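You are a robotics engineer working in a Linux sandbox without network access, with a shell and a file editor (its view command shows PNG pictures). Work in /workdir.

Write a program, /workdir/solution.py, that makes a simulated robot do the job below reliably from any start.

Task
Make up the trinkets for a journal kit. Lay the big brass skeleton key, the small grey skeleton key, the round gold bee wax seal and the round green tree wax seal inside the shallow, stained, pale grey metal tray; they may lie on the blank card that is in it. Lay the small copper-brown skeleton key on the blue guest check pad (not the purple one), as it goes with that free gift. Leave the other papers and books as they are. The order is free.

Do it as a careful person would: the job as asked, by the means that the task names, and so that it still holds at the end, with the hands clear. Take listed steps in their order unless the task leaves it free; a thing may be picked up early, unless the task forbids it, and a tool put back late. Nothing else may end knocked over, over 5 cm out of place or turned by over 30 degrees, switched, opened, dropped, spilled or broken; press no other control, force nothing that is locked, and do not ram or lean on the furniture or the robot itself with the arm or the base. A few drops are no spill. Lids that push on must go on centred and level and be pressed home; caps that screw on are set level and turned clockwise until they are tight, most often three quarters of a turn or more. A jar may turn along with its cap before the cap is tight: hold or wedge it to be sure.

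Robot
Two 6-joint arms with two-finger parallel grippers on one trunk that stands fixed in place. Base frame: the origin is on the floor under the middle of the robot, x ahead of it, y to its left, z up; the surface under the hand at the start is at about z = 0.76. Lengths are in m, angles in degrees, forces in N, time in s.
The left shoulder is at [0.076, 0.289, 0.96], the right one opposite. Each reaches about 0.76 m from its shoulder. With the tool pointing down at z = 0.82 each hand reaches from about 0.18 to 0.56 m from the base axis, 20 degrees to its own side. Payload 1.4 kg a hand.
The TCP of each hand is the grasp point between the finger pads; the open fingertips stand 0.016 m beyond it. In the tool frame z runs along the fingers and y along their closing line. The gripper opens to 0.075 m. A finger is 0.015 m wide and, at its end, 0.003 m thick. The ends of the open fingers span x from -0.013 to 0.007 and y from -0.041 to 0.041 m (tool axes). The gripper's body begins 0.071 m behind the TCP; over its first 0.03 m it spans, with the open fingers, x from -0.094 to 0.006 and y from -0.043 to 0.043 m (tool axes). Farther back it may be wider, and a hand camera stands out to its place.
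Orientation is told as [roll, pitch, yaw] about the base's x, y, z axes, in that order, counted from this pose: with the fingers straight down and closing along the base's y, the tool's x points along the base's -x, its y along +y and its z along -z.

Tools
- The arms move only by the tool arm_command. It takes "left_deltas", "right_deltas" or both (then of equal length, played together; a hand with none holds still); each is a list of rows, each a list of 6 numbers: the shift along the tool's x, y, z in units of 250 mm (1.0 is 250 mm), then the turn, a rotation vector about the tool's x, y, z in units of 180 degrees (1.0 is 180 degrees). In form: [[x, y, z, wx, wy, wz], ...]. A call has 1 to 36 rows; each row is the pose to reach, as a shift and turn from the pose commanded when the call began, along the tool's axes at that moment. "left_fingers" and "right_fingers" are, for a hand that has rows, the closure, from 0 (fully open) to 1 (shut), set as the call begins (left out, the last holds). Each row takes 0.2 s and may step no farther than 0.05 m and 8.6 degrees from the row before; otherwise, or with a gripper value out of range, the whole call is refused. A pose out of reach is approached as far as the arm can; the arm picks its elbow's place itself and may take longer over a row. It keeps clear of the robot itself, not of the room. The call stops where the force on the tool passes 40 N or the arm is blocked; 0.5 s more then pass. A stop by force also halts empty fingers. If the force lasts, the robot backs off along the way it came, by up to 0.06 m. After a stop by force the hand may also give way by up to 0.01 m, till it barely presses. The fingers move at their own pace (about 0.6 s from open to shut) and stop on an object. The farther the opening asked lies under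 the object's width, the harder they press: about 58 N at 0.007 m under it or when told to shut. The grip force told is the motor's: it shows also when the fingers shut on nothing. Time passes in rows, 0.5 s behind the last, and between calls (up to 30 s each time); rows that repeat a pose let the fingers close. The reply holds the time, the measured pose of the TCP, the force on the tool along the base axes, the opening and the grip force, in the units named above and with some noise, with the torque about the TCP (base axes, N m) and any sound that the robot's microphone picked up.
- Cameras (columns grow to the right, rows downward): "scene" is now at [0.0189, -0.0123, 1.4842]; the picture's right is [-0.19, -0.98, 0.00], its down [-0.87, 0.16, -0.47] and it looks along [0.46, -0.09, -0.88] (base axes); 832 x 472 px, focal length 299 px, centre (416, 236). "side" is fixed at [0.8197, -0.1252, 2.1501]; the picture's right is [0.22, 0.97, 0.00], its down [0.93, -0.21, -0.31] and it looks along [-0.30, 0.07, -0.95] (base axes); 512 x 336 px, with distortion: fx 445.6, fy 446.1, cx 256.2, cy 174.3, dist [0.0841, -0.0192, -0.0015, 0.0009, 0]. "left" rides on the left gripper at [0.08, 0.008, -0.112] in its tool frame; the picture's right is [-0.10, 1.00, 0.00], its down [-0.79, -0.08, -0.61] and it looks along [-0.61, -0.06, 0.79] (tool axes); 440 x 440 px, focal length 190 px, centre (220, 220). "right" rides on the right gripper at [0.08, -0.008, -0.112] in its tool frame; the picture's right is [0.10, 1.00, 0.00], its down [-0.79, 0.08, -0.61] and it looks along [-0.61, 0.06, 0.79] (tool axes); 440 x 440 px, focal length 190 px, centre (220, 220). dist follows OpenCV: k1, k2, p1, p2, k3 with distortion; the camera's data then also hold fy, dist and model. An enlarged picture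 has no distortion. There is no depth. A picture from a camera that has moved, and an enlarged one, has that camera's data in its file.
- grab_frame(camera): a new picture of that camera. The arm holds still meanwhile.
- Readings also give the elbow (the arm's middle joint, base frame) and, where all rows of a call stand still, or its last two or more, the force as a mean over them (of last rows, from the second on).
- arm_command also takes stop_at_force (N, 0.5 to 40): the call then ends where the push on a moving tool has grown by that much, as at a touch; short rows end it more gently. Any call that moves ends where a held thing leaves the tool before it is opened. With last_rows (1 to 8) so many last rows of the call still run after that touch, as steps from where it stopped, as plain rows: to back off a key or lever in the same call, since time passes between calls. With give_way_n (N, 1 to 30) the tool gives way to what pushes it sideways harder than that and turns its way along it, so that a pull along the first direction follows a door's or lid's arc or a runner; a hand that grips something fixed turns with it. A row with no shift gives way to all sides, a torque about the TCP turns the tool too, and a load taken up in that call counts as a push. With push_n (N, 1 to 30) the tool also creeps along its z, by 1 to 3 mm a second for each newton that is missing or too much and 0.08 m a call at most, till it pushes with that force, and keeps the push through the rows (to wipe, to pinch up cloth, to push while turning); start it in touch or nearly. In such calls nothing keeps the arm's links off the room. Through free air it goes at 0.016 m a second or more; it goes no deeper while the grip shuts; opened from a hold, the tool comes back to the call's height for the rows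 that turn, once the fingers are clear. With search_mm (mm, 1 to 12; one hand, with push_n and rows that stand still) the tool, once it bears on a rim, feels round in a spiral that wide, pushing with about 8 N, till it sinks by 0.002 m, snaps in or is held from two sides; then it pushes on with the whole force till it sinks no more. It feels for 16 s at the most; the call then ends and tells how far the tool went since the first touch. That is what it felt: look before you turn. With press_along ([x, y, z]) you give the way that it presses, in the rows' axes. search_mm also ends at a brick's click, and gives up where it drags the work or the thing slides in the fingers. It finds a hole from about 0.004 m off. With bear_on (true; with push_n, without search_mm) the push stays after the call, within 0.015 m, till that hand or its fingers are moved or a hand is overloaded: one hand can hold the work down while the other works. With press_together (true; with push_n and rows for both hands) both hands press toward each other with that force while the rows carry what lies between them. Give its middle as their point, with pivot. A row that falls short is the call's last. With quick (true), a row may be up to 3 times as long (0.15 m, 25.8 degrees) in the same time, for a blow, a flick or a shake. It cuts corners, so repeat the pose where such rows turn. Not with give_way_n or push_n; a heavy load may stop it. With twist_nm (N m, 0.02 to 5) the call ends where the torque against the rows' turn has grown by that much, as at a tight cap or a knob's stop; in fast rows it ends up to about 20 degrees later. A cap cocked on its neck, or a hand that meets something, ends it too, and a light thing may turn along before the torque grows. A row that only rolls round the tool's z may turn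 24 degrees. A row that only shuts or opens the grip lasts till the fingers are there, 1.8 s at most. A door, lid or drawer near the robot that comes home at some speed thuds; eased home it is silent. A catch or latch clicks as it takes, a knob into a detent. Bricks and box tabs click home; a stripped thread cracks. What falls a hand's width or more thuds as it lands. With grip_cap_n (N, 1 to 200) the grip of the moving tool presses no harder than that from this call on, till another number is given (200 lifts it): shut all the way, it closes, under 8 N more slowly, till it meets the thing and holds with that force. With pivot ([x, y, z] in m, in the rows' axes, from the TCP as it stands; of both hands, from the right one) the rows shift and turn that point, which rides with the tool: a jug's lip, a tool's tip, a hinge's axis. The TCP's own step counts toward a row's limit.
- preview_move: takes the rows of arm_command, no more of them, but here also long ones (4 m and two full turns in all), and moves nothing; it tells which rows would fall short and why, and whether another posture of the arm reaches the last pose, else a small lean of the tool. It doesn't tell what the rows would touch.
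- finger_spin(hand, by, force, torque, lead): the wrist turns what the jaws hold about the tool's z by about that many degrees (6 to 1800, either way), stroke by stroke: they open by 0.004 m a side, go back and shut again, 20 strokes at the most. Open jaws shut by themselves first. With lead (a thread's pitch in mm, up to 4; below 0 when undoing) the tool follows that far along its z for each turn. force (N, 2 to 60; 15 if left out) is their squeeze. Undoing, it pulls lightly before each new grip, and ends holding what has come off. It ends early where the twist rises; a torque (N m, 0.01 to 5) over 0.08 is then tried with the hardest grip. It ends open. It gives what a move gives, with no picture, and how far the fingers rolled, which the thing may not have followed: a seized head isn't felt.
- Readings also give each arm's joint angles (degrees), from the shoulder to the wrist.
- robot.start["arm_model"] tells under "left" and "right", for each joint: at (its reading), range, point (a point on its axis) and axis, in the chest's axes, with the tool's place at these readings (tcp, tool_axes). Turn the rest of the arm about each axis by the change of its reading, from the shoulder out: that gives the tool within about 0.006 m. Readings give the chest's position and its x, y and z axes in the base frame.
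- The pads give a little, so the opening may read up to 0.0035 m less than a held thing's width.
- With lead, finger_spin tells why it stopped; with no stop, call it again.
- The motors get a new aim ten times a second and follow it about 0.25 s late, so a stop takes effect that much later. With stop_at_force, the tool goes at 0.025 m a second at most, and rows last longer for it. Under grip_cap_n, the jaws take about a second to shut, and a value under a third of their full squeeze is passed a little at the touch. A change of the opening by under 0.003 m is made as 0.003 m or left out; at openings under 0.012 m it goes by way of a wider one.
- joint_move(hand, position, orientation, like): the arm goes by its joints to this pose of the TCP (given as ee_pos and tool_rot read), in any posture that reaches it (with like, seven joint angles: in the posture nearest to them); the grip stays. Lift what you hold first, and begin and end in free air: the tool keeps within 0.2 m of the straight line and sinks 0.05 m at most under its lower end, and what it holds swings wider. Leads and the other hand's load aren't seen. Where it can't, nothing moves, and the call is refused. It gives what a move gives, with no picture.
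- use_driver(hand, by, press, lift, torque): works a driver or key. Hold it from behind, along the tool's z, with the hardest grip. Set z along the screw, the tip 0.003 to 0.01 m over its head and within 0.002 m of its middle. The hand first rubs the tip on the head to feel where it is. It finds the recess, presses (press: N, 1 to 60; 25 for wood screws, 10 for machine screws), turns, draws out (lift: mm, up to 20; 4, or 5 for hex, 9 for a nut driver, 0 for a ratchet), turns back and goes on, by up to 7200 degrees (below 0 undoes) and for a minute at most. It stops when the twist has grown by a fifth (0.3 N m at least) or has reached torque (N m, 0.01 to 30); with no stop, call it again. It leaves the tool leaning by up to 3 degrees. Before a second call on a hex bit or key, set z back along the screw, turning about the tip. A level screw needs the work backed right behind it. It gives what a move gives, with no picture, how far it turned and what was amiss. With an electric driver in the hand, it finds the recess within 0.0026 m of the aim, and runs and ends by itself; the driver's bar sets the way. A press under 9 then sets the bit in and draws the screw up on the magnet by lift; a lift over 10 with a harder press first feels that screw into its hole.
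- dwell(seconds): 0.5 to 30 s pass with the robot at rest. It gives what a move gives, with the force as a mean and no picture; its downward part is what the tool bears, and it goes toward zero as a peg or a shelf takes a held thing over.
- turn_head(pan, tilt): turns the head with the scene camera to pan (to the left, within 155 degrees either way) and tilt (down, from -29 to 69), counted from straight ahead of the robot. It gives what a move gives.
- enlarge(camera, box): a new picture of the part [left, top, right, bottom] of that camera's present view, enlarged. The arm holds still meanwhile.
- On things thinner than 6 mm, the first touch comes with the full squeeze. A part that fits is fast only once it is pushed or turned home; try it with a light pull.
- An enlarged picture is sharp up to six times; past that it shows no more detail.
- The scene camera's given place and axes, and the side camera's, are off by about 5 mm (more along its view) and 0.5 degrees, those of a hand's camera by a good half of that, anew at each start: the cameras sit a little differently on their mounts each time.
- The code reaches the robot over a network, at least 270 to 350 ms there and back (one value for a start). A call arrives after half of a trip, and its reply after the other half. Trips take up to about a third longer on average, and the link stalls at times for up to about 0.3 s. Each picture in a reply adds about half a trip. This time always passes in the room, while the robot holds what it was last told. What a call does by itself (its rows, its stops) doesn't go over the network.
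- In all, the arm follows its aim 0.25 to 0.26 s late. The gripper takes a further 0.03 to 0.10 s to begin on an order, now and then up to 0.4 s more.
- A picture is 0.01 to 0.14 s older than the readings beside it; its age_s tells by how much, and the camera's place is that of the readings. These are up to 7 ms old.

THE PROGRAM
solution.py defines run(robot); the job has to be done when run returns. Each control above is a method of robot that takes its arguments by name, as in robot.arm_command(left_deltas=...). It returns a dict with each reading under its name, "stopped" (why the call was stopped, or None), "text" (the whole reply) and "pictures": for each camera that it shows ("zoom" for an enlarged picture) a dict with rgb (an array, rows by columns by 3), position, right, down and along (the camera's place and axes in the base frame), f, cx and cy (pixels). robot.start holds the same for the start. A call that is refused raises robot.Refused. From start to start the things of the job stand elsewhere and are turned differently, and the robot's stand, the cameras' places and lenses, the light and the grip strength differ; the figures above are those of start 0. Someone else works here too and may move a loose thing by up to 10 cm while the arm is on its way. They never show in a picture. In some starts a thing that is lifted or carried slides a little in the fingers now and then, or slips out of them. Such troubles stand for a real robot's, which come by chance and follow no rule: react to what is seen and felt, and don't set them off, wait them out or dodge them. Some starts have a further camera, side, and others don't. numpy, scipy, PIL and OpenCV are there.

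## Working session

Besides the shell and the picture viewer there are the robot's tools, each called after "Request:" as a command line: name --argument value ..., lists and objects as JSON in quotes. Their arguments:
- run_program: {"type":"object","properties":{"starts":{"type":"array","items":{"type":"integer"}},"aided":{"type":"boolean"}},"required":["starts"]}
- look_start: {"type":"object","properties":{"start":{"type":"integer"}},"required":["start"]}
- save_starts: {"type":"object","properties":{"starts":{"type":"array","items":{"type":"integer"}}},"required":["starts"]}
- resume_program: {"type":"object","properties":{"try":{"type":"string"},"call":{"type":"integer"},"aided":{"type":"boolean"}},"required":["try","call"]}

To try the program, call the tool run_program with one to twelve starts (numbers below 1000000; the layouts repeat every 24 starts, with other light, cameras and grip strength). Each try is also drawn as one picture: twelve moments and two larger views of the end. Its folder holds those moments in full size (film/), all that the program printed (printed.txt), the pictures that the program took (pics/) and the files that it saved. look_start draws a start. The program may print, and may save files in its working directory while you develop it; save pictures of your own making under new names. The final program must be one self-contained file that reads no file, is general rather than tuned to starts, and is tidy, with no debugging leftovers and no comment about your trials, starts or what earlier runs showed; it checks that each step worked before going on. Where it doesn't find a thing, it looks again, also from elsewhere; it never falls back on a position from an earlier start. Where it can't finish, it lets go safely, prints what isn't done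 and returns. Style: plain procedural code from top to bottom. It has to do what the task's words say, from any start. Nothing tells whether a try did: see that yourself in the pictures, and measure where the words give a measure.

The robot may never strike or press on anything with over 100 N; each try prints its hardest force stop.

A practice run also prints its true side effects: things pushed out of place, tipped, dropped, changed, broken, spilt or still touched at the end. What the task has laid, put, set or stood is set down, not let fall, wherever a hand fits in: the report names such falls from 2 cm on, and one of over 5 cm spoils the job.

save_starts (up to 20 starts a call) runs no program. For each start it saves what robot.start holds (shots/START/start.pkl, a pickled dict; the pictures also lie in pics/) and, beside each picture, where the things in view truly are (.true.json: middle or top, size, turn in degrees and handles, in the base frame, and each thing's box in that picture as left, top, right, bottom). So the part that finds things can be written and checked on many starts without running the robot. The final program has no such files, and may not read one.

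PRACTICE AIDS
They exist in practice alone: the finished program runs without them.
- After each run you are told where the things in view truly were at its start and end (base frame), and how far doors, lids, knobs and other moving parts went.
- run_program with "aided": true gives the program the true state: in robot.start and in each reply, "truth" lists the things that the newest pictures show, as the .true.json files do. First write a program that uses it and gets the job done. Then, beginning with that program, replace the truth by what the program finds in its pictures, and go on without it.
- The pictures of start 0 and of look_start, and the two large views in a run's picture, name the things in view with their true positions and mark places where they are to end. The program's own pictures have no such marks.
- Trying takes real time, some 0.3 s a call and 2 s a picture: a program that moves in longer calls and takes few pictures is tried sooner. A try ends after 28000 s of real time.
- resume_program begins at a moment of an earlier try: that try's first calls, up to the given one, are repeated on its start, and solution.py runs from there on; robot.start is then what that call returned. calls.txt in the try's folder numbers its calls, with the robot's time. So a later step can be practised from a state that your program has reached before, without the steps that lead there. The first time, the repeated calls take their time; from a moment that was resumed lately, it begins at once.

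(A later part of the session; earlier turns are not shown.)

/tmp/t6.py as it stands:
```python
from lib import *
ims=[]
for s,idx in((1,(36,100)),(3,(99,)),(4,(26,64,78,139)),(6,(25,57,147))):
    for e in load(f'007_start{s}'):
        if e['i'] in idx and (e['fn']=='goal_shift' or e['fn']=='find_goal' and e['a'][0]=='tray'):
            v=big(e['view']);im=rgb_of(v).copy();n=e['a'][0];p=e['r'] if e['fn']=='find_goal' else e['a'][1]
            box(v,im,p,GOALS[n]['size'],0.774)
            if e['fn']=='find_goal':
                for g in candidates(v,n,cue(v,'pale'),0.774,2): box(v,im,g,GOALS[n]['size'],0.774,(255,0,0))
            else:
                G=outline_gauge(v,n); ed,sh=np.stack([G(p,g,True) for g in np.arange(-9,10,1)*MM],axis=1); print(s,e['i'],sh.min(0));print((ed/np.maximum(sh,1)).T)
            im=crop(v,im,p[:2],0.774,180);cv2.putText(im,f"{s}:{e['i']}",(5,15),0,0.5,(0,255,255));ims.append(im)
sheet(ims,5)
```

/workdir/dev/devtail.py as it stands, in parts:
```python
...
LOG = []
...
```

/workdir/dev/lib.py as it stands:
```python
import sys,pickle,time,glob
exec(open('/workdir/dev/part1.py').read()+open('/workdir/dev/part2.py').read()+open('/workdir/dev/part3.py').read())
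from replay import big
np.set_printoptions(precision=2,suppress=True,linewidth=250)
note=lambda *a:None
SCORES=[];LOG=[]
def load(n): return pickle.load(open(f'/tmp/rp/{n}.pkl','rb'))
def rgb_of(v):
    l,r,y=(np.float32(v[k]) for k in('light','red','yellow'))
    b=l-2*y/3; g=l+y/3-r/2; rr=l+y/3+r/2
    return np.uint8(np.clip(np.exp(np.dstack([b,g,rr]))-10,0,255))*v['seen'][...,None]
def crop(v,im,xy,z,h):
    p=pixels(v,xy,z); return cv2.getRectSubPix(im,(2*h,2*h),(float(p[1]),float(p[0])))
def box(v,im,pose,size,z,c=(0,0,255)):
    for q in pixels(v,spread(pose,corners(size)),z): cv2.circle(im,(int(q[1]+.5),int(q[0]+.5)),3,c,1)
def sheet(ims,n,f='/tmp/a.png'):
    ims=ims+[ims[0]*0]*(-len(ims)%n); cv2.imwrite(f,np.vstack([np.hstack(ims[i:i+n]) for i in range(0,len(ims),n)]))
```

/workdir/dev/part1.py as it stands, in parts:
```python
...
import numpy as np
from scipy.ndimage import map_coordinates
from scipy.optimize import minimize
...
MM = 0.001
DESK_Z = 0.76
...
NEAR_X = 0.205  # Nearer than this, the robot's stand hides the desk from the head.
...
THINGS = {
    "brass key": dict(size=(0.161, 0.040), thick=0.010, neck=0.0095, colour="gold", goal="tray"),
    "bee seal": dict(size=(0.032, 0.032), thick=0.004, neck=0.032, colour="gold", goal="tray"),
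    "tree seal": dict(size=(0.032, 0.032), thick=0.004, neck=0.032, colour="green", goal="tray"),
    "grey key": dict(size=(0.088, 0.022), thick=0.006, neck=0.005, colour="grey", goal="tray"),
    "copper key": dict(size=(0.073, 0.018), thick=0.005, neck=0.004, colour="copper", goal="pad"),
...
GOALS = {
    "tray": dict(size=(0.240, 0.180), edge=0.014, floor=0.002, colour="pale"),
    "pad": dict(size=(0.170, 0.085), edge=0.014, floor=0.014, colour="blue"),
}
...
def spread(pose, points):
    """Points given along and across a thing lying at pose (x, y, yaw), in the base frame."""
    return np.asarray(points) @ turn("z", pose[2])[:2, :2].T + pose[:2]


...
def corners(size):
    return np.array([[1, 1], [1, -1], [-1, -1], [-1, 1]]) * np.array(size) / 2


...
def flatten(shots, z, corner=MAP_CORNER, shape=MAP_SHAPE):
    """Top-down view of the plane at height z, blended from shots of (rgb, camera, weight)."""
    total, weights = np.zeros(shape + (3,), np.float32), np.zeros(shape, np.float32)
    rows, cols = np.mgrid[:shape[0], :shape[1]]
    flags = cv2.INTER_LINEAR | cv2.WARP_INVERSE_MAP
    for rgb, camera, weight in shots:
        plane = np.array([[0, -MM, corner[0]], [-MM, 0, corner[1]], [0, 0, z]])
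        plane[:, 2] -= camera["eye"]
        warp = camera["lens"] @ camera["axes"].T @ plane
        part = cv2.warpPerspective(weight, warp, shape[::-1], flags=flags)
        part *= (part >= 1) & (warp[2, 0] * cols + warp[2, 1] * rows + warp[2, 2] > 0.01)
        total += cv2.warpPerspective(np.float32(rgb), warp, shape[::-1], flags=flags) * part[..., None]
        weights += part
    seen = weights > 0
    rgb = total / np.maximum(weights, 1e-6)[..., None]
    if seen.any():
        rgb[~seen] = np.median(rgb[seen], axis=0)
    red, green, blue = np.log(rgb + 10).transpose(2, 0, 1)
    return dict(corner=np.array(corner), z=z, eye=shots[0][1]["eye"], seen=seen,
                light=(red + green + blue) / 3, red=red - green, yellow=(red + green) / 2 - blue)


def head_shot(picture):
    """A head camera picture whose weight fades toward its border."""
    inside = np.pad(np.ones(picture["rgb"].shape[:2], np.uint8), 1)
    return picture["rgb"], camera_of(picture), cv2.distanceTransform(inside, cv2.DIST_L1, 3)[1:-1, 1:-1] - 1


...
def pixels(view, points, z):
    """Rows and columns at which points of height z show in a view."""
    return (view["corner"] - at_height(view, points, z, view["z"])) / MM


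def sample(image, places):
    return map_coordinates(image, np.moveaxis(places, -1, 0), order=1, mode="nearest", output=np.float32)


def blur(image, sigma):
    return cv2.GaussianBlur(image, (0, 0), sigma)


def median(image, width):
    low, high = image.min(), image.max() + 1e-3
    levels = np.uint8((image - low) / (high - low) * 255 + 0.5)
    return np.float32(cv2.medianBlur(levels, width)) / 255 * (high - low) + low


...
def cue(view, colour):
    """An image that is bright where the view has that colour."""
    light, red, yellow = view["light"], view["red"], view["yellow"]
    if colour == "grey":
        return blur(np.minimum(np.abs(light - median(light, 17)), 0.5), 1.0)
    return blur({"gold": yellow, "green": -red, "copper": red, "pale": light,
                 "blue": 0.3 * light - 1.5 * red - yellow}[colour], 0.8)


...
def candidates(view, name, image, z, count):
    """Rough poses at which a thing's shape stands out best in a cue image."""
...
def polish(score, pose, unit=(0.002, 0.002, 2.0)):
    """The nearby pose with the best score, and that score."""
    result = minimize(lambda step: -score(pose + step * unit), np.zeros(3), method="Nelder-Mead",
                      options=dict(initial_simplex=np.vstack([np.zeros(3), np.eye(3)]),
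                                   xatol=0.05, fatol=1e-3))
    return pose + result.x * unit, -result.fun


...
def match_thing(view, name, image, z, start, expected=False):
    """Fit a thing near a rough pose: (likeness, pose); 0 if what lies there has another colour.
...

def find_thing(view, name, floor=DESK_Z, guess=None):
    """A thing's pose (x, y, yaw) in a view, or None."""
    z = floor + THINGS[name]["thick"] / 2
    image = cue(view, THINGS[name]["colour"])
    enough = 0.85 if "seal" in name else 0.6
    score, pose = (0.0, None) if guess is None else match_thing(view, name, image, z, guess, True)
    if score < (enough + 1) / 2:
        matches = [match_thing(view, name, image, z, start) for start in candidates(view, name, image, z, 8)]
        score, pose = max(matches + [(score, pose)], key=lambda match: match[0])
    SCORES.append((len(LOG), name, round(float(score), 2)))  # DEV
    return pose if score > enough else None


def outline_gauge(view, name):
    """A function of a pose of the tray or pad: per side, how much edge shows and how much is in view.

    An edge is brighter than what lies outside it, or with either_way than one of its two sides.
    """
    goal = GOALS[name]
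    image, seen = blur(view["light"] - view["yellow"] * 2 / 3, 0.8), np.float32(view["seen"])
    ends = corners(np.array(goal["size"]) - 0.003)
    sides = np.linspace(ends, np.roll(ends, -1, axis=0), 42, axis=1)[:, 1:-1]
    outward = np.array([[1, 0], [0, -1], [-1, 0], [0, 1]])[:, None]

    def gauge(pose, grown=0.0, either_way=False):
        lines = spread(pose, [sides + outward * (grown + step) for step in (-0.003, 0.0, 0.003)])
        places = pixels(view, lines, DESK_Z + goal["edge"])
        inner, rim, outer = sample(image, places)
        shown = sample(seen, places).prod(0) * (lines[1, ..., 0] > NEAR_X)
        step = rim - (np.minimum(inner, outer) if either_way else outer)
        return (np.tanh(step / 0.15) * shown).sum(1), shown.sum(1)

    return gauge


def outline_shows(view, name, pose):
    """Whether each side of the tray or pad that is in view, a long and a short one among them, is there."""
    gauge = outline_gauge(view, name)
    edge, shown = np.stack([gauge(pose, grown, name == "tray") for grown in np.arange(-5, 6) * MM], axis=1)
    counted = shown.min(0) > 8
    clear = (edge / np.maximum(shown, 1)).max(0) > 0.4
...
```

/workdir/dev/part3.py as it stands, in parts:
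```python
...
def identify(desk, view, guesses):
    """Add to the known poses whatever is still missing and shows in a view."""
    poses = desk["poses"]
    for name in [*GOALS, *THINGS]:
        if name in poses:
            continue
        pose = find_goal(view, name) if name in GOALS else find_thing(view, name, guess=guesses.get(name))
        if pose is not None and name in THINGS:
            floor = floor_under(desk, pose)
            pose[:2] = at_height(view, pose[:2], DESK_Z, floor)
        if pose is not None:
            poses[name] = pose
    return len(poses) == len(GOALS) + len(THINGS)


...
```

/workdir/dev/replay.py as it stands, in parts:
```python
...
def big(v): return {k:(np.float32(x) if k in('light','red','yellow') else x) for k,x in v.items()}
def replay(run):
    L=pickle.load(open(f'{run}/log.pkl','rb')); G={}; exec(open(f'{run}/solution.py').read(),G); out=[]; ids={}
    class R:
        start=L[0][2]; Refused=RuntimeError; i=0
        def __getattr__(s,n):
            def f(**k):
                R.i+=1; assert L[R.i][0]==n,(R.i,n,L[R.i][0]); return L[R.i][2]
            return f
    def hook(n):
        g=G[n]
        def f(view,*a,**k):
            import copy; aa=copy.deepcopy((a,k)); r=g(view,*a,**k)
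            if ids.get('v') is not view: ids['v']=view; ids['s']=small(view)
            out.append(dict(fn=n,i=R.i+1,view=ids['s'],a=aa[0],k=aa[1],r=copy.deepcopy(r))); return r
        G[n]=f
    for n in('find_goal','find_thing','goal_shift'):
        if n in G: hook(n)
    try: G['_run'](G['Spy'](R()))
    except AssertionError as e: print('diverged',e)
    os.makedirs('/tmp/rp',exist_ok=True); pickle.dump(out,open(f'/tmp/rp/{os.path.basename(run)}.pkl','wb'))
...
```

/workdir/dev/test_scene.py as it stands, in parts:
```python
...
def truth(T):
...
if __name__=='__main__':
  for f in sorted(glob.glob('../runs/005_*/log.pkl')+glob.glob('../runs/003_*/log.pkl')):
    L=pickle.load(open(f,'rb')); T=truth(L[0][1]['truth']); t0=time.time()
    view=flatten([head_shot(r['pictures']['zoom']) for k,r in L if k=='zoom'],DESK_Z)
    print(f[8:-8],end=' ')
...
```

View /tmp/a.png

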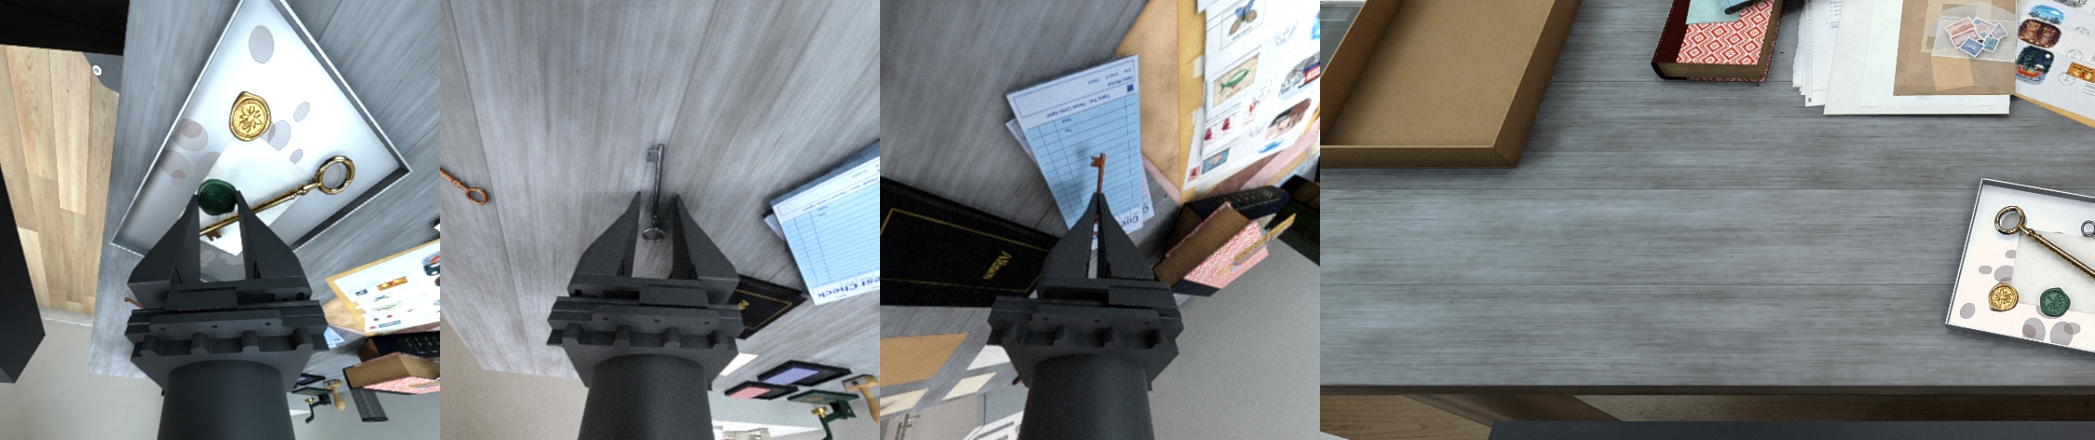

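```bash
cd /workdir/dev; cp /tmp/t6.py t6.py; python t6.py
```

```text
1 100 [ 0.   19.46  0.   19.  ]
[[ 0.78  0.94  0.96  0.93  0.99  0.88  0.69  0.29 -0.29 -0.76 -0.48  0.11  0.74  0.97  0.02  0.    0.    0.    0.  ]
 [ 0.21  0.32  0.33  0.27  0.3   0.17  0.17  0.51  0.97  1.    1.    0.92  0.22 -0.44 -0.55 -0.19  0.43  0.52  0.53]
 [ 0.    0.    0.    0.    0.    0.    0.    0.    0.    0.    0.    0.    0.    0.    0.    0.    0.    0.    0.  ]
 [ 0.45  0.5   0.56  0.83  0.98  1.    1.    1.    0.94  0.66  0.29  0.08 -0.01  0.01  0.03  0.06  0.07  0.07  0.07]]
3 99 [ 0.   27.54  0.   23.  ]
[[ 0.    0.    0.    0.    0.    0.    0.    0.    0.    0.    0.    0.    0.    0.    0.    0.    0.    0.    0.  ]
 [ 0.43  0.51  0.54  0.51  0.43  0.22 -0.13  0.24  0.86  0.97  0.82 -0.05 -0.43 -0.45  0.04  0.41  0.44  0.44  0.41]
 [ 0.48  0.69  0.8   0.75  0.27 -0.1   0.57  0.83  0.66 -0.32 -0.3   0.    0.    0.    0.    0.    0.    0.    0.  ]
 [-0.24  0.34  0.55  0.54  0.38  0.19  0.75  0.99  1.    1.    0.92  0.04 -0.11  0.02  0.14  0.13  0.12  0.11  0.1 ]]
4 26 [ 0.   19.86  0.   19.  ]
[[ 0.9   0.54 -0.43 -0.92 -0.61  0.62  1.    1.    0.81 -0.56 -0.88 -0.02  0.    0.    0.    0.    0.    0.    0.  ]
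 [ 0.37  0.41  0.68  0.65  0.6   0.39 -0.36 -0.07  0.62  0.89  0.73  0.06 -0.15 -0.15  0.11  0.21  0.25  0.29  0.31]
 [ 0.    0.    0.    0.    0.    0.    0.    0.    0.    0.    0.    0.    0.    0.    0.    0.    0.    0.    0.  ]
 [ 0.47  0.51  0.47  0.45  0.7   0.95  0.98  0.94  0.35 -0.19 -0.26 -0.14  0.2   0.28  0.27  0.27  0.24  0.2   0.16]]
4 78 [ 0. 29.  0. 28.]
[[-0.01  0.    0.    0.    0.    0.    0.    0.    0.    0.    0.    0.    0.    0.    0.    0.    0.    0.    0.  ]
 [ 0.76  0.28 -0.51 -0.74 -0.29  0.49  0.93  0.99  0.99  0.97  0.5  -0.1  -0.18 -0.13  0.11  0.18  0.21  0.22  0.23]
 [ 0.    0.    0.    0.    0.    0.    0.    0.    0.    0.    0.    0.    0.    0.    0.    0.    0.    0.    0.  ]
 [-0.27 -0.25  0.04  0.29  0.46  0.64  0.87  0.94  0.88  0.33 -0.31 -0.43 -0.23  0.32  0.44  0.49  0.52  0.51  0.49]]
4 139 [ 0.   29.98  0.   27.98]
[[-0.25  0.29  0.03  0.    0.    0.    0.    0.    0.    0.    0.    0.    0.    0.    0.    0.    0.    0.    0.  ]
 [ 0.81  0.3  -0.54 -0.78 -0.29  0.54  0.9   0.96  0.96  0.94  0.44 -0.08 -0.15 -0.12  0.1   0.17  0.2   0.21  0.22]
 [ 0.    0.    0.    0.    0.    0.    0.    0.    0.    0.    0.    0.    0.    0.    0.    0.    0.    0.    0.  ]
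 [-0.25 -0.34 -0.07  0.26  0.45  0.64  0.87  0.96  0.93  0.48 -0.26 -0.45 -0.34  0.25  0.44  0.5   0.52  0.53  0.5 ]]
6 25 [ 0.   25.28  0.   24.85]
[[ 0.    0.    0.    0.    0.    0.    0.    0.    0.    0.    0.    0.    0.    0.    0.    0.    0.    0.    0.  ]
 [ 0.36  0.4   0.64  0.89  0.92  0.64 -0.17 -0.2   0.83  0.97  0.96  0.56 -0.28 -0.51 -0.4   0.26  0.5   0.53  0.49]
 [ 0.    0.    0.    0.    0.    0.    0.    0.    0.    0.    0.    0.    0.    0.    0.    0.    0.    0.    0.  ]
 [-0.2  -0.02  0.18  0.4   0.47  0.48  0.6   0.83  0.95  0.97  0.91  0.58  0.1  -0.18 -0.22 -0.04  0.18  0.24  0.26]]
6 57 [ 0. 31.  0. 24.]
[[ 0.98  0.86  0.5  -0.74 -0.93 -0.5   0.78  1.    0.99  0.99  0.98  0.78  0.14 -0.01  0.    0.    0.    0.    0.  ]
 [ 0.31  0.35  0.57  0.88  0.91  0.72  0.21  0.35  0.84  0.95  0.94  0.4  -0.23 -0.39 -0.2   0.24  0.39  0.41  0.38]
 [ 0.    0.    0.    0.    0.    0.    0.    0.    0.    0.    0.    0.    0.    0.    0.    0.    0.    0.    0.  ]
 [-0.06  0.15  0.29  0.44  0.48  0.51  0.65  0.84  0.96  0.98  0.93  0.65  0.18 -0.14 -0.21 -0.08  0.15  0.25  0.29]]
6 147 [ 9.   17.26  5.   24.  ]
[[ 0.37  0.44  0.55  0.66  0.74  0.77  0.83  0.92  0.98  1.    0.99  0.59 -0.71 -0.98 -0.79  0.65  0.97  0.99  0.87]
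 [ 0.4   0.51  0.74  0.92  0.97  0.97  0.94  0.88  0.61 -0.05 -0.44 -0.45  0.06  0.44  0.54  0.61  0.76  0.93  0.98]
 [ 0.75  0.68  0.61  0.58  0.54  0.52  0.49  0.44  0.36  0.34  0.36  0.39  0.39  0.36  0.36  0.36  0.36  0.35  0.35]
 [ 0.65  0.92  1.    1.    0.9  -0.03 -0.73 -0.76  0.12  0.78  0.86  0.76  0.6   0.46  0.41  0.41  0.43  0.42  0.39]]
```

View /tmp/a.png

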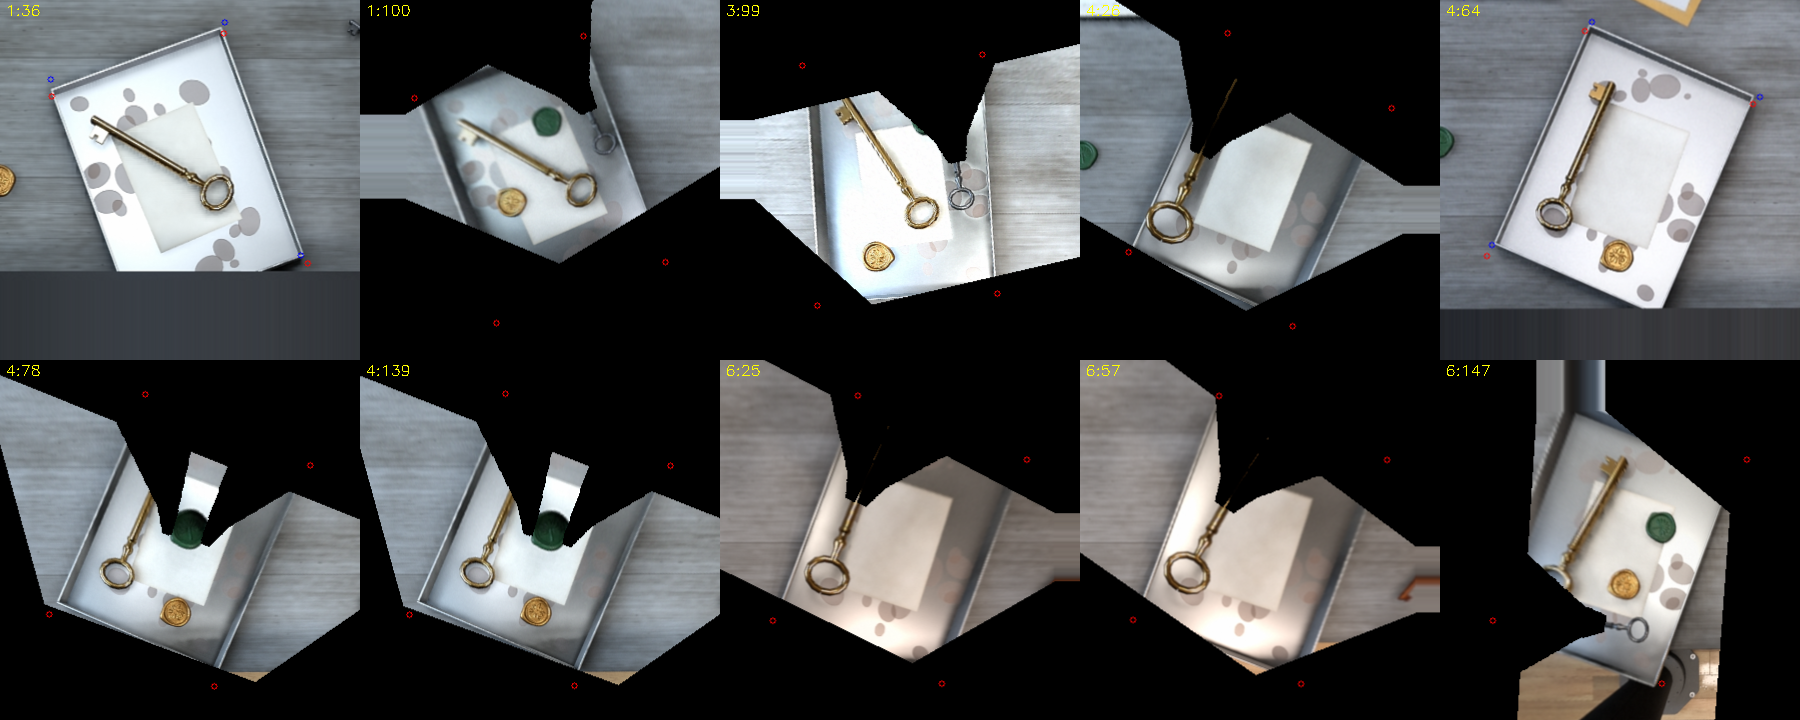

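```bash
cd /workdir/dev; cat > t7.py <<'E'
from lib import *
ims=[];K=[]
for s in range(1,7):
    for e in load(f'007_start{s}'):
        if e['fn']=='find_thing' and e['a'][0]=='grey key' and e['r'] is not None:
            v=big(e['view']);c=cue(v,'grey');p=e['r'];fl=e['a'][1] if len(e['a'])>1 else 0.76
            sc=match_thing(v,'grey key',c,fl+0.003,p,True)[0]
            K.append((sc,s,e['i'],v['seen'].shape[0]))
            if sc<0.76:
                g=np.mgrid[-0.022:0.022:0.0004,-0.06:0.06:0.0004]; pl=pixels(v,spread(p,np.dstack([g[1],g[0]])),fl+0.003)
                im=rgb_of(v); a=np.dstack([sample(im[...,k],pl) for k in range(3)]); b=np.dstack([sample(c,pl)*500]*3)
                im=np.uint8(np.clip(np.vstack([a,b]),0,255)).copy(); cv2.putText(im,f"{s}:{e['i']} {sc:.2f}",(5,15),0,0.5,(0,255,255)); ims.append(im)
print([(round(float(k[0]),2),k[3]) for k in sorted(K)])
sheet(ims,5)
E
python t7.py
```

```text
[(0.62, 440), (0.65, 612), (0.65, 440), (0.65, 612), (0.66, 440), (0.69, 440), (0.72, 440), (0.72, 440), (0.75, 440), (0.75, 440), (0.76, 612), (0.76, 612), (0.77, 612), (0.77, 612), (0.77, 612), (0.77, 612), (0.77, 612), (0.77, 612), (0.77, 612), (0.78, 612), (0.78, 612), (0.78, 440), (0.8, 612), (0.81, 440), (0.81, 612), (0.81, 612), (0.82, 612), (0.82, 612), (0.82, 612), (0.82, 612), (0.82, 612), (0.83, 612), (0.83, 612), (0.83, 612), (0.83, 612), (0.83, 612), (0.84, 440), (0.86, 440), (0.86, 612), (0.86, 612), (0.87, 612), (0.87, 612), (0.87, 612), (0.87, 612), (0.87, 440), (0.87, 440), (0.88, 612), (0.88, 612), (0.89, 612), (0.89, 612), (0.9, 612), (0.9, 612), (0.91, 612), (0.91, 612)]
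```

View /tmp/a.png

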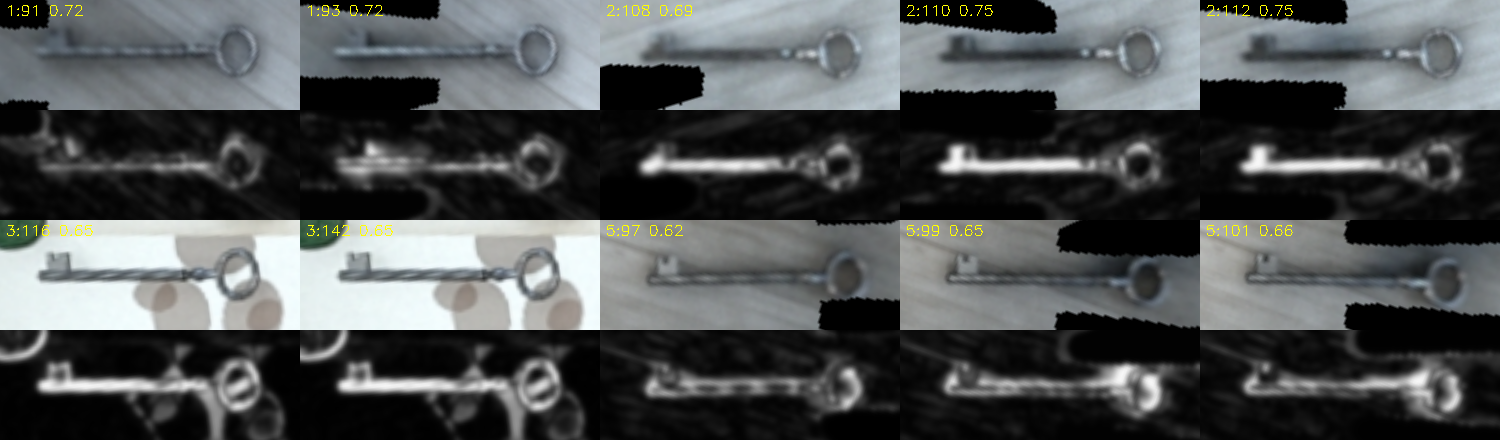

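```bash
cd /workdir/dev; cat > t8.py <<'E'
from lib import *
from scipy.ndimage import distance_transform_edt
D=[]
for s in range(1,7):
    seen=[]
    for e in load(f'007_start{s}'):
        if e['fn']=='find_thing' and e['a'][0]=='grey key' and e['r'] is not None:
            p=e['r'];hand=e['view']['seen'].shape[0]==440
            if not hand and any(np.linalg.norm(p[:2]-q[:2])<0.01 for q in seen): continue
            if not hand: seen.append(p)
            v=big(e['view'])
            if not hand:
                c=np.int32(pixels(v,p[:2],.763)); r0,c0=max(c[0]-200,0),max(c[1]-220,0)
                v={k:(x[r0:r0+400,c0:c0+440] if k in('light','red','yellow','seen') else x) for k,x in v.items()}; v['corner']=v['corner']-np.array([r0,c0])*MM
            D.append((v,p,hand,s,e['i']))
pickle.dump(D,open('/tmp/grey.pkl','wb'));print(len(D))
E
python t8.py; cat > t9.py <<'E'
from lib import *
D=pickle.load(open('/tmp/grey.pkl','rb'))
def fill(v):
    v=dict(v);s=np.float32(v['seen']);w=blur(s,4)
    for k in('light','red','yellow'): v[k]=np.where(v['seen']|(w<1e-4),v[k],blur(v[k]*s,4)/(w+1e-9)).astype(np.float32)
    return v
dev=lambda a,w=17:a-median(a,w)
K=lambda n:cv2.getStructuringElement(cv2.MORPH_ELLIPSE,(n,n))
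def grad(a,s):
    a=blur(a,s);return np.hypot(cv2.Sobel(a,-1,1,0),cv2.Sobel(a,-1,0,1))/8
C={'old':lambda v:blur(np.minimum(np.abs(dev(v['light'])),.5),1),
 'sat':lambda v:blur(0.25*np.tanh(np.abs(dev(v['light']))/0.25),1),
 'l+y':lambda v:blur(0.3*np.tanh((np.abs(dev(v['light']))+2*np.maximum(-dev(blur(v['yellow'],1)),0))/0.3),1),
 'hat':lambda v:blur(np.minimum(cv2.morphologyEx(v['light'],cv2.MORPH_BLACKHAT,K(11)),.5),1),
 'range':lambda v:blur(0.4*np.tanh((cv2.morphologyEx(v['light'],cv2.MORPH_CLOSE,K(7))-cv2.morphologyEx(v['light'],cv2.MORPH_OPEN,K(7)))/0.4),1),
 'co+y':lambda v:blur(0.4*np.tanh((cv2.morphologyEx(v['light'],cv2.MORPH_CLOSE,K(7))-cv2.morphologyEx(v['light'],cv2.MORPH_OPEN,K(7))+2*np.maximum(-dev(blur(v['yellow'],1)),0))/0.4),1),
 'blue':lambda v:blur(-2*dev(blur(v['yellow'],0.7)),0.8),
}
names=sys.argv[1:] or C
for n in names:
    rng=np.random.default_rng(0);A=[]
    for v,p,hand,s,i in D:
        v=fill(v);c=C[n](v); sc,q=match_thing(v,'grey key',c,.763,p,True)
        f=max([m[0] for m in (match_thing(v,'grey key',c,.763,g) for g in candidates(v,'grey key',c,.763,6)) if np.linalg.norm(m[1][:2]-p[:2])>0.04]+[0])
        A.append([sc,f])
    A=np.array(A);print(n,'true',np.sort(A[:,0])[:8],np.median(A[:,0]).round(2),'false',np.sort(A[:,1])[-4:],'worst',[D[k][3:] for k in np.argsort(A[:,0])[:4]],flush=True)
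E
(python t9.py old sat l+y blue & python t9.py hat range co+y; wait)
```

```text
26
hat true [0.48 0.59 0.61 0.63 0.66 0.67 0.69 0.69] 0.72 false [0.44 0.45 0.45 0.72] worst [(5, 101), (5, 99), (2, 108), (2, 11)]
old true [0.54 0.64 0.65 0.65 0.7  0.72 0.74 0.75] 0.8 false [0.44 0.47 0.49 0.5 ] worst [(5, 97), (5, 99), (3, 116), (5, 101)]
range true [0.66 0.67 0.69 0.74 0.78 0.8  0.8  0.8 ] 0.83 false [0.44 0.44 0.45 0.46] worst [(5, 99), (5, 97), (5, 101), (3, 116)]
sat true [0.54 0.61 0.62 0.63 0.68 0.69 0.71 0.71] 0.75 false [0.45 0.45 0.46 0.48] worst [(5, 97), (3, 116), (5, 101), (5, 99)]
co+y true [0.72 0.72 0.75 0.76 0.8  0.81 0.81 0.81] 0.84 false [0.45 0.47 0.58 0.6 ] worst [(5, 97), (5, 99), (5, 101), (3, 116)]
l+y true [0.62 0.64 0.65 0.65 0.74 0.74 0.74 0.76] 0.8 false [0.46 0.46 0.54 0.59] worst [(5, 97), (5, 99), (5, 101), (3, 116)]
blue true [0.25 0.34 0.37 0.38 0.41 0.45 0.47 0.48] 0.55 false [0.5  0.5  0.5  0.51] worst [(6, 158), (5, 11), (2, 108), (3, 11)]
```

```bash
cd /workdir/dev; cat > t10.py <<'E'
from lib import *
from test_scene import truth
src=open('t9.py').read(); exec(src[src.index('def fill'):src.index('C={')])
def mk(k,n=7,sat=0.4): return lambda v:blur(sat*np.tanh((cv2.morphologyEx(v['light'],cv2.MORPH_CLOSE,K(n))-cv2.morphologyEx(v['light'],cv2.MORPH_OPEN,K(n))+k*np.maximum(-dev(blur(v['yellow'],1)),0))/sat),1)
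C={'k0':mk(0),'k1':mk(1),'k2':mk(2),'k1n9':mk(1,9)}
D=pickle.load(open('/tmp/grey.pkl','rb'));F=[]
for f in sorted(glob.glob('../runs/005_*/log.pkl')+glob.glob('../runs/003_*/log.pkl')):
    L=pickle.load(open(f,'rb')); T=truth(L[0][1]['truth'])
    F.append((flatten([head_shot(r['pictures']['zoom']) for k,r in L if k=='zoom'],DESK_Z),T['grey key']))
for n in sys.argv[1:]:
    a=[match_thing(fill(v),'grey key',C[n](fill(v)),.763,p,True)[0] for v,p,*_ in D];A=[]
    for v,p in F:
        c=C[n](fill(v));M=[match_thing(v,'grey key',c,.763,g) for g in candidates(v,'grey key',c,.763,8)]
        A.append([max([m[0] for m in M if np.linalg.norm(m[1][:2]-p[:2])<0.02]+[0]),max([m[0] for m in M if np.linalg.norm(m[1][:2]-p[:2])>0.04]+[0])])
    A=np.array(A);print(n,np.sort(a)[:6],'head true',np.sort(A[:,0])[:4],'false',np.sort(A[:,1])[-5:],flush=True)
E
(python t10.py k0 k1 & python t10.py k2 k1n9; wait)
```

```text
k0 [0.7 0.7 0.7 0.7 0.8 0.8] head true [0.8 0.8 0.9 0.9] false [0.4 0.4 0.4 0.4 0.5]
k2 [0.7 0.7 0.8 0.8 0.8 0.8] head true [0.8 0.9 0.9 0.9] false [0.4 0.4 0.4 0.4 0.4]
k1 [0.7 0.7 0.7 0.7 0.8 0.8] head true [0.8 0.8 0.9 0.9] false [0.4 0.4 0.4 0.4 0.5]
k1n9 [0.7 0.7 0.7 0.7 0.7 0.8] head true [0.7 0.8 0.8 0.8] false [0.4 0.4 0.4 0.4 0.5]
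```

```bash
cd /workdir/dev; python - <<'E'
s=open('part1.py').read()
old=s[s.index('    seen = weights > 0\n'):s.index('    red, green, blue = np.log')]
new='''    seen = weights > 0
    rgb = total / np.maximum(weights, 1e-6)[..., None]
    nearest = distance_transform_edt(~seen, return_distances=False, return_indices=True)
    rgb = rgb[tuple(nearest)]
'''
s=s.replace(old,new).replace('from scipy.ndimage import map_coordinates','from scipy.ndimage import distance_transform_edt, map_coordinates')
s=s.replace('''        return blur(np.minimum(np.abs(light - median(light, 17)), 0.5), 1.0)
''','''        disc = cv2.getStructuringElement(cv2.MORPH_ELLIPSE, (7, 7))
        thin = cv2.morphologyEx(light, cv2.MORPH_CLOSE, disc) - cv2.morphologyEx(light, cv2.MORPH_OPEN, disc)
        bluish = np.maximum(median(blur(yellow, 1.0), 17) - blur(yellow, 1.0), 0)
        return blur(0.4 * np.tanh((thin + bluish) / 0.4), 1.0)
''').replace('"""An image that is bright where the view has that colour."""','"""An image that is bright where the view has that colour; for grey, on thin and bluish things."""')
old=s[s.index('def find_thing('):]
new='''def find_thing(view, name, floor=DESK_Z, guess=None):
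    """A thing's pose (x, y, yaw) in a view, or None; at a guess, less likeness will do."""
    z = floor + THINGS[name]["thick"] / 2
    image = cue(view, THINGS[name]["colour"])
    least, enough, sure = (0.75, 0.85, 0.92) if "seal" in name else (0.52, 0.6, 0.78)
    score, pose = (0.0, None) if guess is None else match_thing(view, name, image, z, guess, True)
    if score < sure:
        matches = [match_thing(view, name, image, z, start) for start in candidates(view, name, image, z, 8)]
        score, pose = max([(score, pose)] + [m for m in matches if m[0] > enough], key=lambda m: m[0])
    SCORES.append((len(LOG), name, round(float(score), 2)))  # DEV
    return pose if score > least else None


def outline_gauge(view, name):
    """A function of a pose of the tray or pad: per side, how much edge shows and how much is in view.

    An edge is brighter than what lies outside it, or with either_way than one of its two sides.
    """
    goal = GOALS[name]
    image, seen = blur(view["light"] - view["yellow"] * 2 / 3, 0.8), np.float32(view["seen"])
    ends = corners(np.array(goal["size"]) - 0.003)
    sides = np.linspace(ends, np.roll(ends, -1, axis=0), 42, axis=1)[:, 1:-1]
    outward = np.array([[1, 0], [0, -1], [-1, 0], [0, 1]])[:, None]

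    def gauge(pose, grown=0.0, level="edge", either_way=False):
        lines = spread(pose, [sides + outward * (grown + step) for step in (-0.003, 0.0, 0.003)])
        places = pixels(view, lines, DESK_Z + goal[level])
        inner, rim, outer = sample(image, places)
        shown = sample(seen, places).prod(0) * (lines[1, ..., 0] > NEAR_X)
        step = rim - (np.minimum(inner, outer) if either_way else outer)
        return (np.tanh(step / 0.15) * shown).sum(1), shown.sum(1)

    return gauge


def outline_shows(view, name, pose):
    """Whether two sides or more of the tray or pad are in view, and each shows its edge."""
    gauge = outline_gauge(view, name)
    edge, shown = np.stack([gauge(pose, grown, either_way=name == "tray")
                            for grown in np.arange(-5, 6) * MM], axis=1)
    counted = shown.min(0) > 8
    clear = (edge / np.maximum(shown, 1)).max(0) > 0.5
    return counted.sum() >= 2 and clear[counted].all()


def goal_shift(view, name, pose):
    """The least shift from a pose at which the tray or pad shows in a view; None if it isn't near."""
    shifts = sorted(np.mgrid[-2:3, -2:3, :1].reshape(3, -1).T * 0.005, key=np.linalg.norm)
    return next((shift for shift in shifts if outline_shows(view, name, pose + shift)), None)


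def find_goal(view, name, guess=None):
    """The pose (x, y, yaw of the long side) of the tray or the pad, or None."""
    z = DESK_Z + GOALS[name]["edge"]
    gauge = outline_gauge(view, name)

    def score(pose):
        edge, shown = gauge(pose)
        if name == "tray":
            edge = edge + gauge(pose, -0.003, "floor")[0] / 2
        return edge.sum() / max(shown.sum(), 90)

    guesses = candidates(view, name, cue(view, GOALS[name]["colour"]), z, 6)
    shifts = np.arange(-0.016, 0.017, 0.002)
    for guess in guesses if guess is None else [guess] + guesses:
        starts = [guess + [dx, dy, yaw] for dx in shifts for dy in shifts for yaw in (-3, -1.5, 0, 1.5, 3)]
        pose, share = polish(score, max(starts, key=score))
        middle = pixels(view, spread(pose, np.mgrid[-5:6, -2:3].reshape(2, -1).T * 0.012), z)
        blue = np.median(sample(view["red"], middle)) < np.median(view["red"][view["seen"]]) - 0.1
        if share < 0.85: note("goal", name, round(share, 2), blue, outline_shows(view, name, pose))  # DEV
        SCORES.append((len(LOG), name, round(float(share), 2)))  # DEV
        if share > 0.7 and blue == (name == "pad") and outline_shows(view, name, pose):
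            return pose
    return None
'''
s=s.replace(old,new)
open('part1.py','w').write(s)
s=open('part3.py').read()
s=s.replace('''        pose = find_goal(view, name) if name in GOALS else find_thing(view, name, guess=guesses.get(name))''','''        pose = (find_goal if name in GOALS else find_thing)(view, name, guess=guesses.get(name))''')
open('part3.py','w').write(s)
E
cat > t11.py <<'E'
from lib import *
import lib
ims=[]
for s in sys.argv[1:]:
    out=[];P={};sh=[]
    for e in load(f'007_start{s}'):
        if e['fn']=='find_goal':
            v=big(e['view']);n=e['a'][0];SCORES.clear();p=find_goal(v,n)
            if n=='tray':
                out.append(f"{[x[2] for x in SCORES]}{np.round(p[:2]*1000).astype(int)}"); last=v,p
            else: out.append(f"p{SCORES[-1][2]}")
            P[n]=p
        if e['fn']=='goal_shift':
            r=goal_shift(big(e['view']),e['a'][0],P[e['a'][0]]); sh.append(None if r is None else (r[:2]*1000).astype(int).tolist())
    print(s,*out,sh)
    v,p=last;im=rgb_of(v).copy();box(v,im,p,(.24,.18),.774);cv2.imwrite(f'/tmp/tr{s}.png',crop(v,im,p[:2],.774,170))
E
(python t11.py 1 2 3 & python t11.py 4 5 6; wait); python -c "
import cv2,numpy as np;cv2.imwrite('/tmp/a.png',np.hstack([cv2.imread(f'/tmp/tr{s}.png') for s in range(1,7)]))"
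```

```text
1 [1.5][293 -33] p0.94 [0.38, 1.5][293 -33] p0.94 [0.38, 1.5][293 -33] p0.94 [0.37, 1.5][293 -33] p0.94 [0.38, 1.5][293 -33] p0.94 [0.38, 0.29, 1.5][293 -33] p0.93 [[0, 0], [0, 0], [0, 0], [0, 0], [0, 0]]
2 [1.49][361 -20] p0.91 [1.49][361 -20] p0.91 [1.49][361 -20] p0.9 [1.49][361 -20] p0.9 [1.49][361 -20] p0.9 [1.49][361 -20] p0.9 [1.49][361 -20] p0.92 [[0, 0], [0, 0], [0, 0], [0, 0], [0, 0]]
3 [1.46][358  94] p0.93 [1.46][358  94] p0.93 [1.46][358  94] p0.93 [1.46][358  94] p0.93 [1.47][358  93] p0.93 [1.47][358  93] p0.92 [[0, 0], [0, 0], [0, 0], [0, 0], [0, 0]]
4 [1.34][325  32] p0.91 [1.33][325  32] p0.91 [1.32][323  29] p0.91 [1.32][323  29] p0.91 [1.32][323  29] p0.91 [1.32][323  29] p0.91 [1.32][323  29] p0.91 [1.32][323  29] p0.92 [[0, 0], [0, 0], [0, 0], [0, 0], [0, 0], [0, 0], [0, 0]]
5 [1.48][387 -52] p0.93 [1.48][387 -52] p0.93 [1.48][387 -52] p0.93 [1.48][387 -52] p0.93 [1.48][386 -51] p0.93 [1.48][386 -51] p0.88 [[0, 0], [0, 0], [0, 0], [0, 0], [0, 0]]
6 [1.44][332 -91] p0.95 [1.44][332 -91] p0.95 [1.44][332 -91] p0.95 [1.44][331 -91] p0.95 [1.44][331 -91] p0.95 [1.44][331 -91] p0.94 [1.44][331 -91] p0.93 [[0, 0], [0, 0], [0, 0], [0, 0], [0, 0], [0, 0]]
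```

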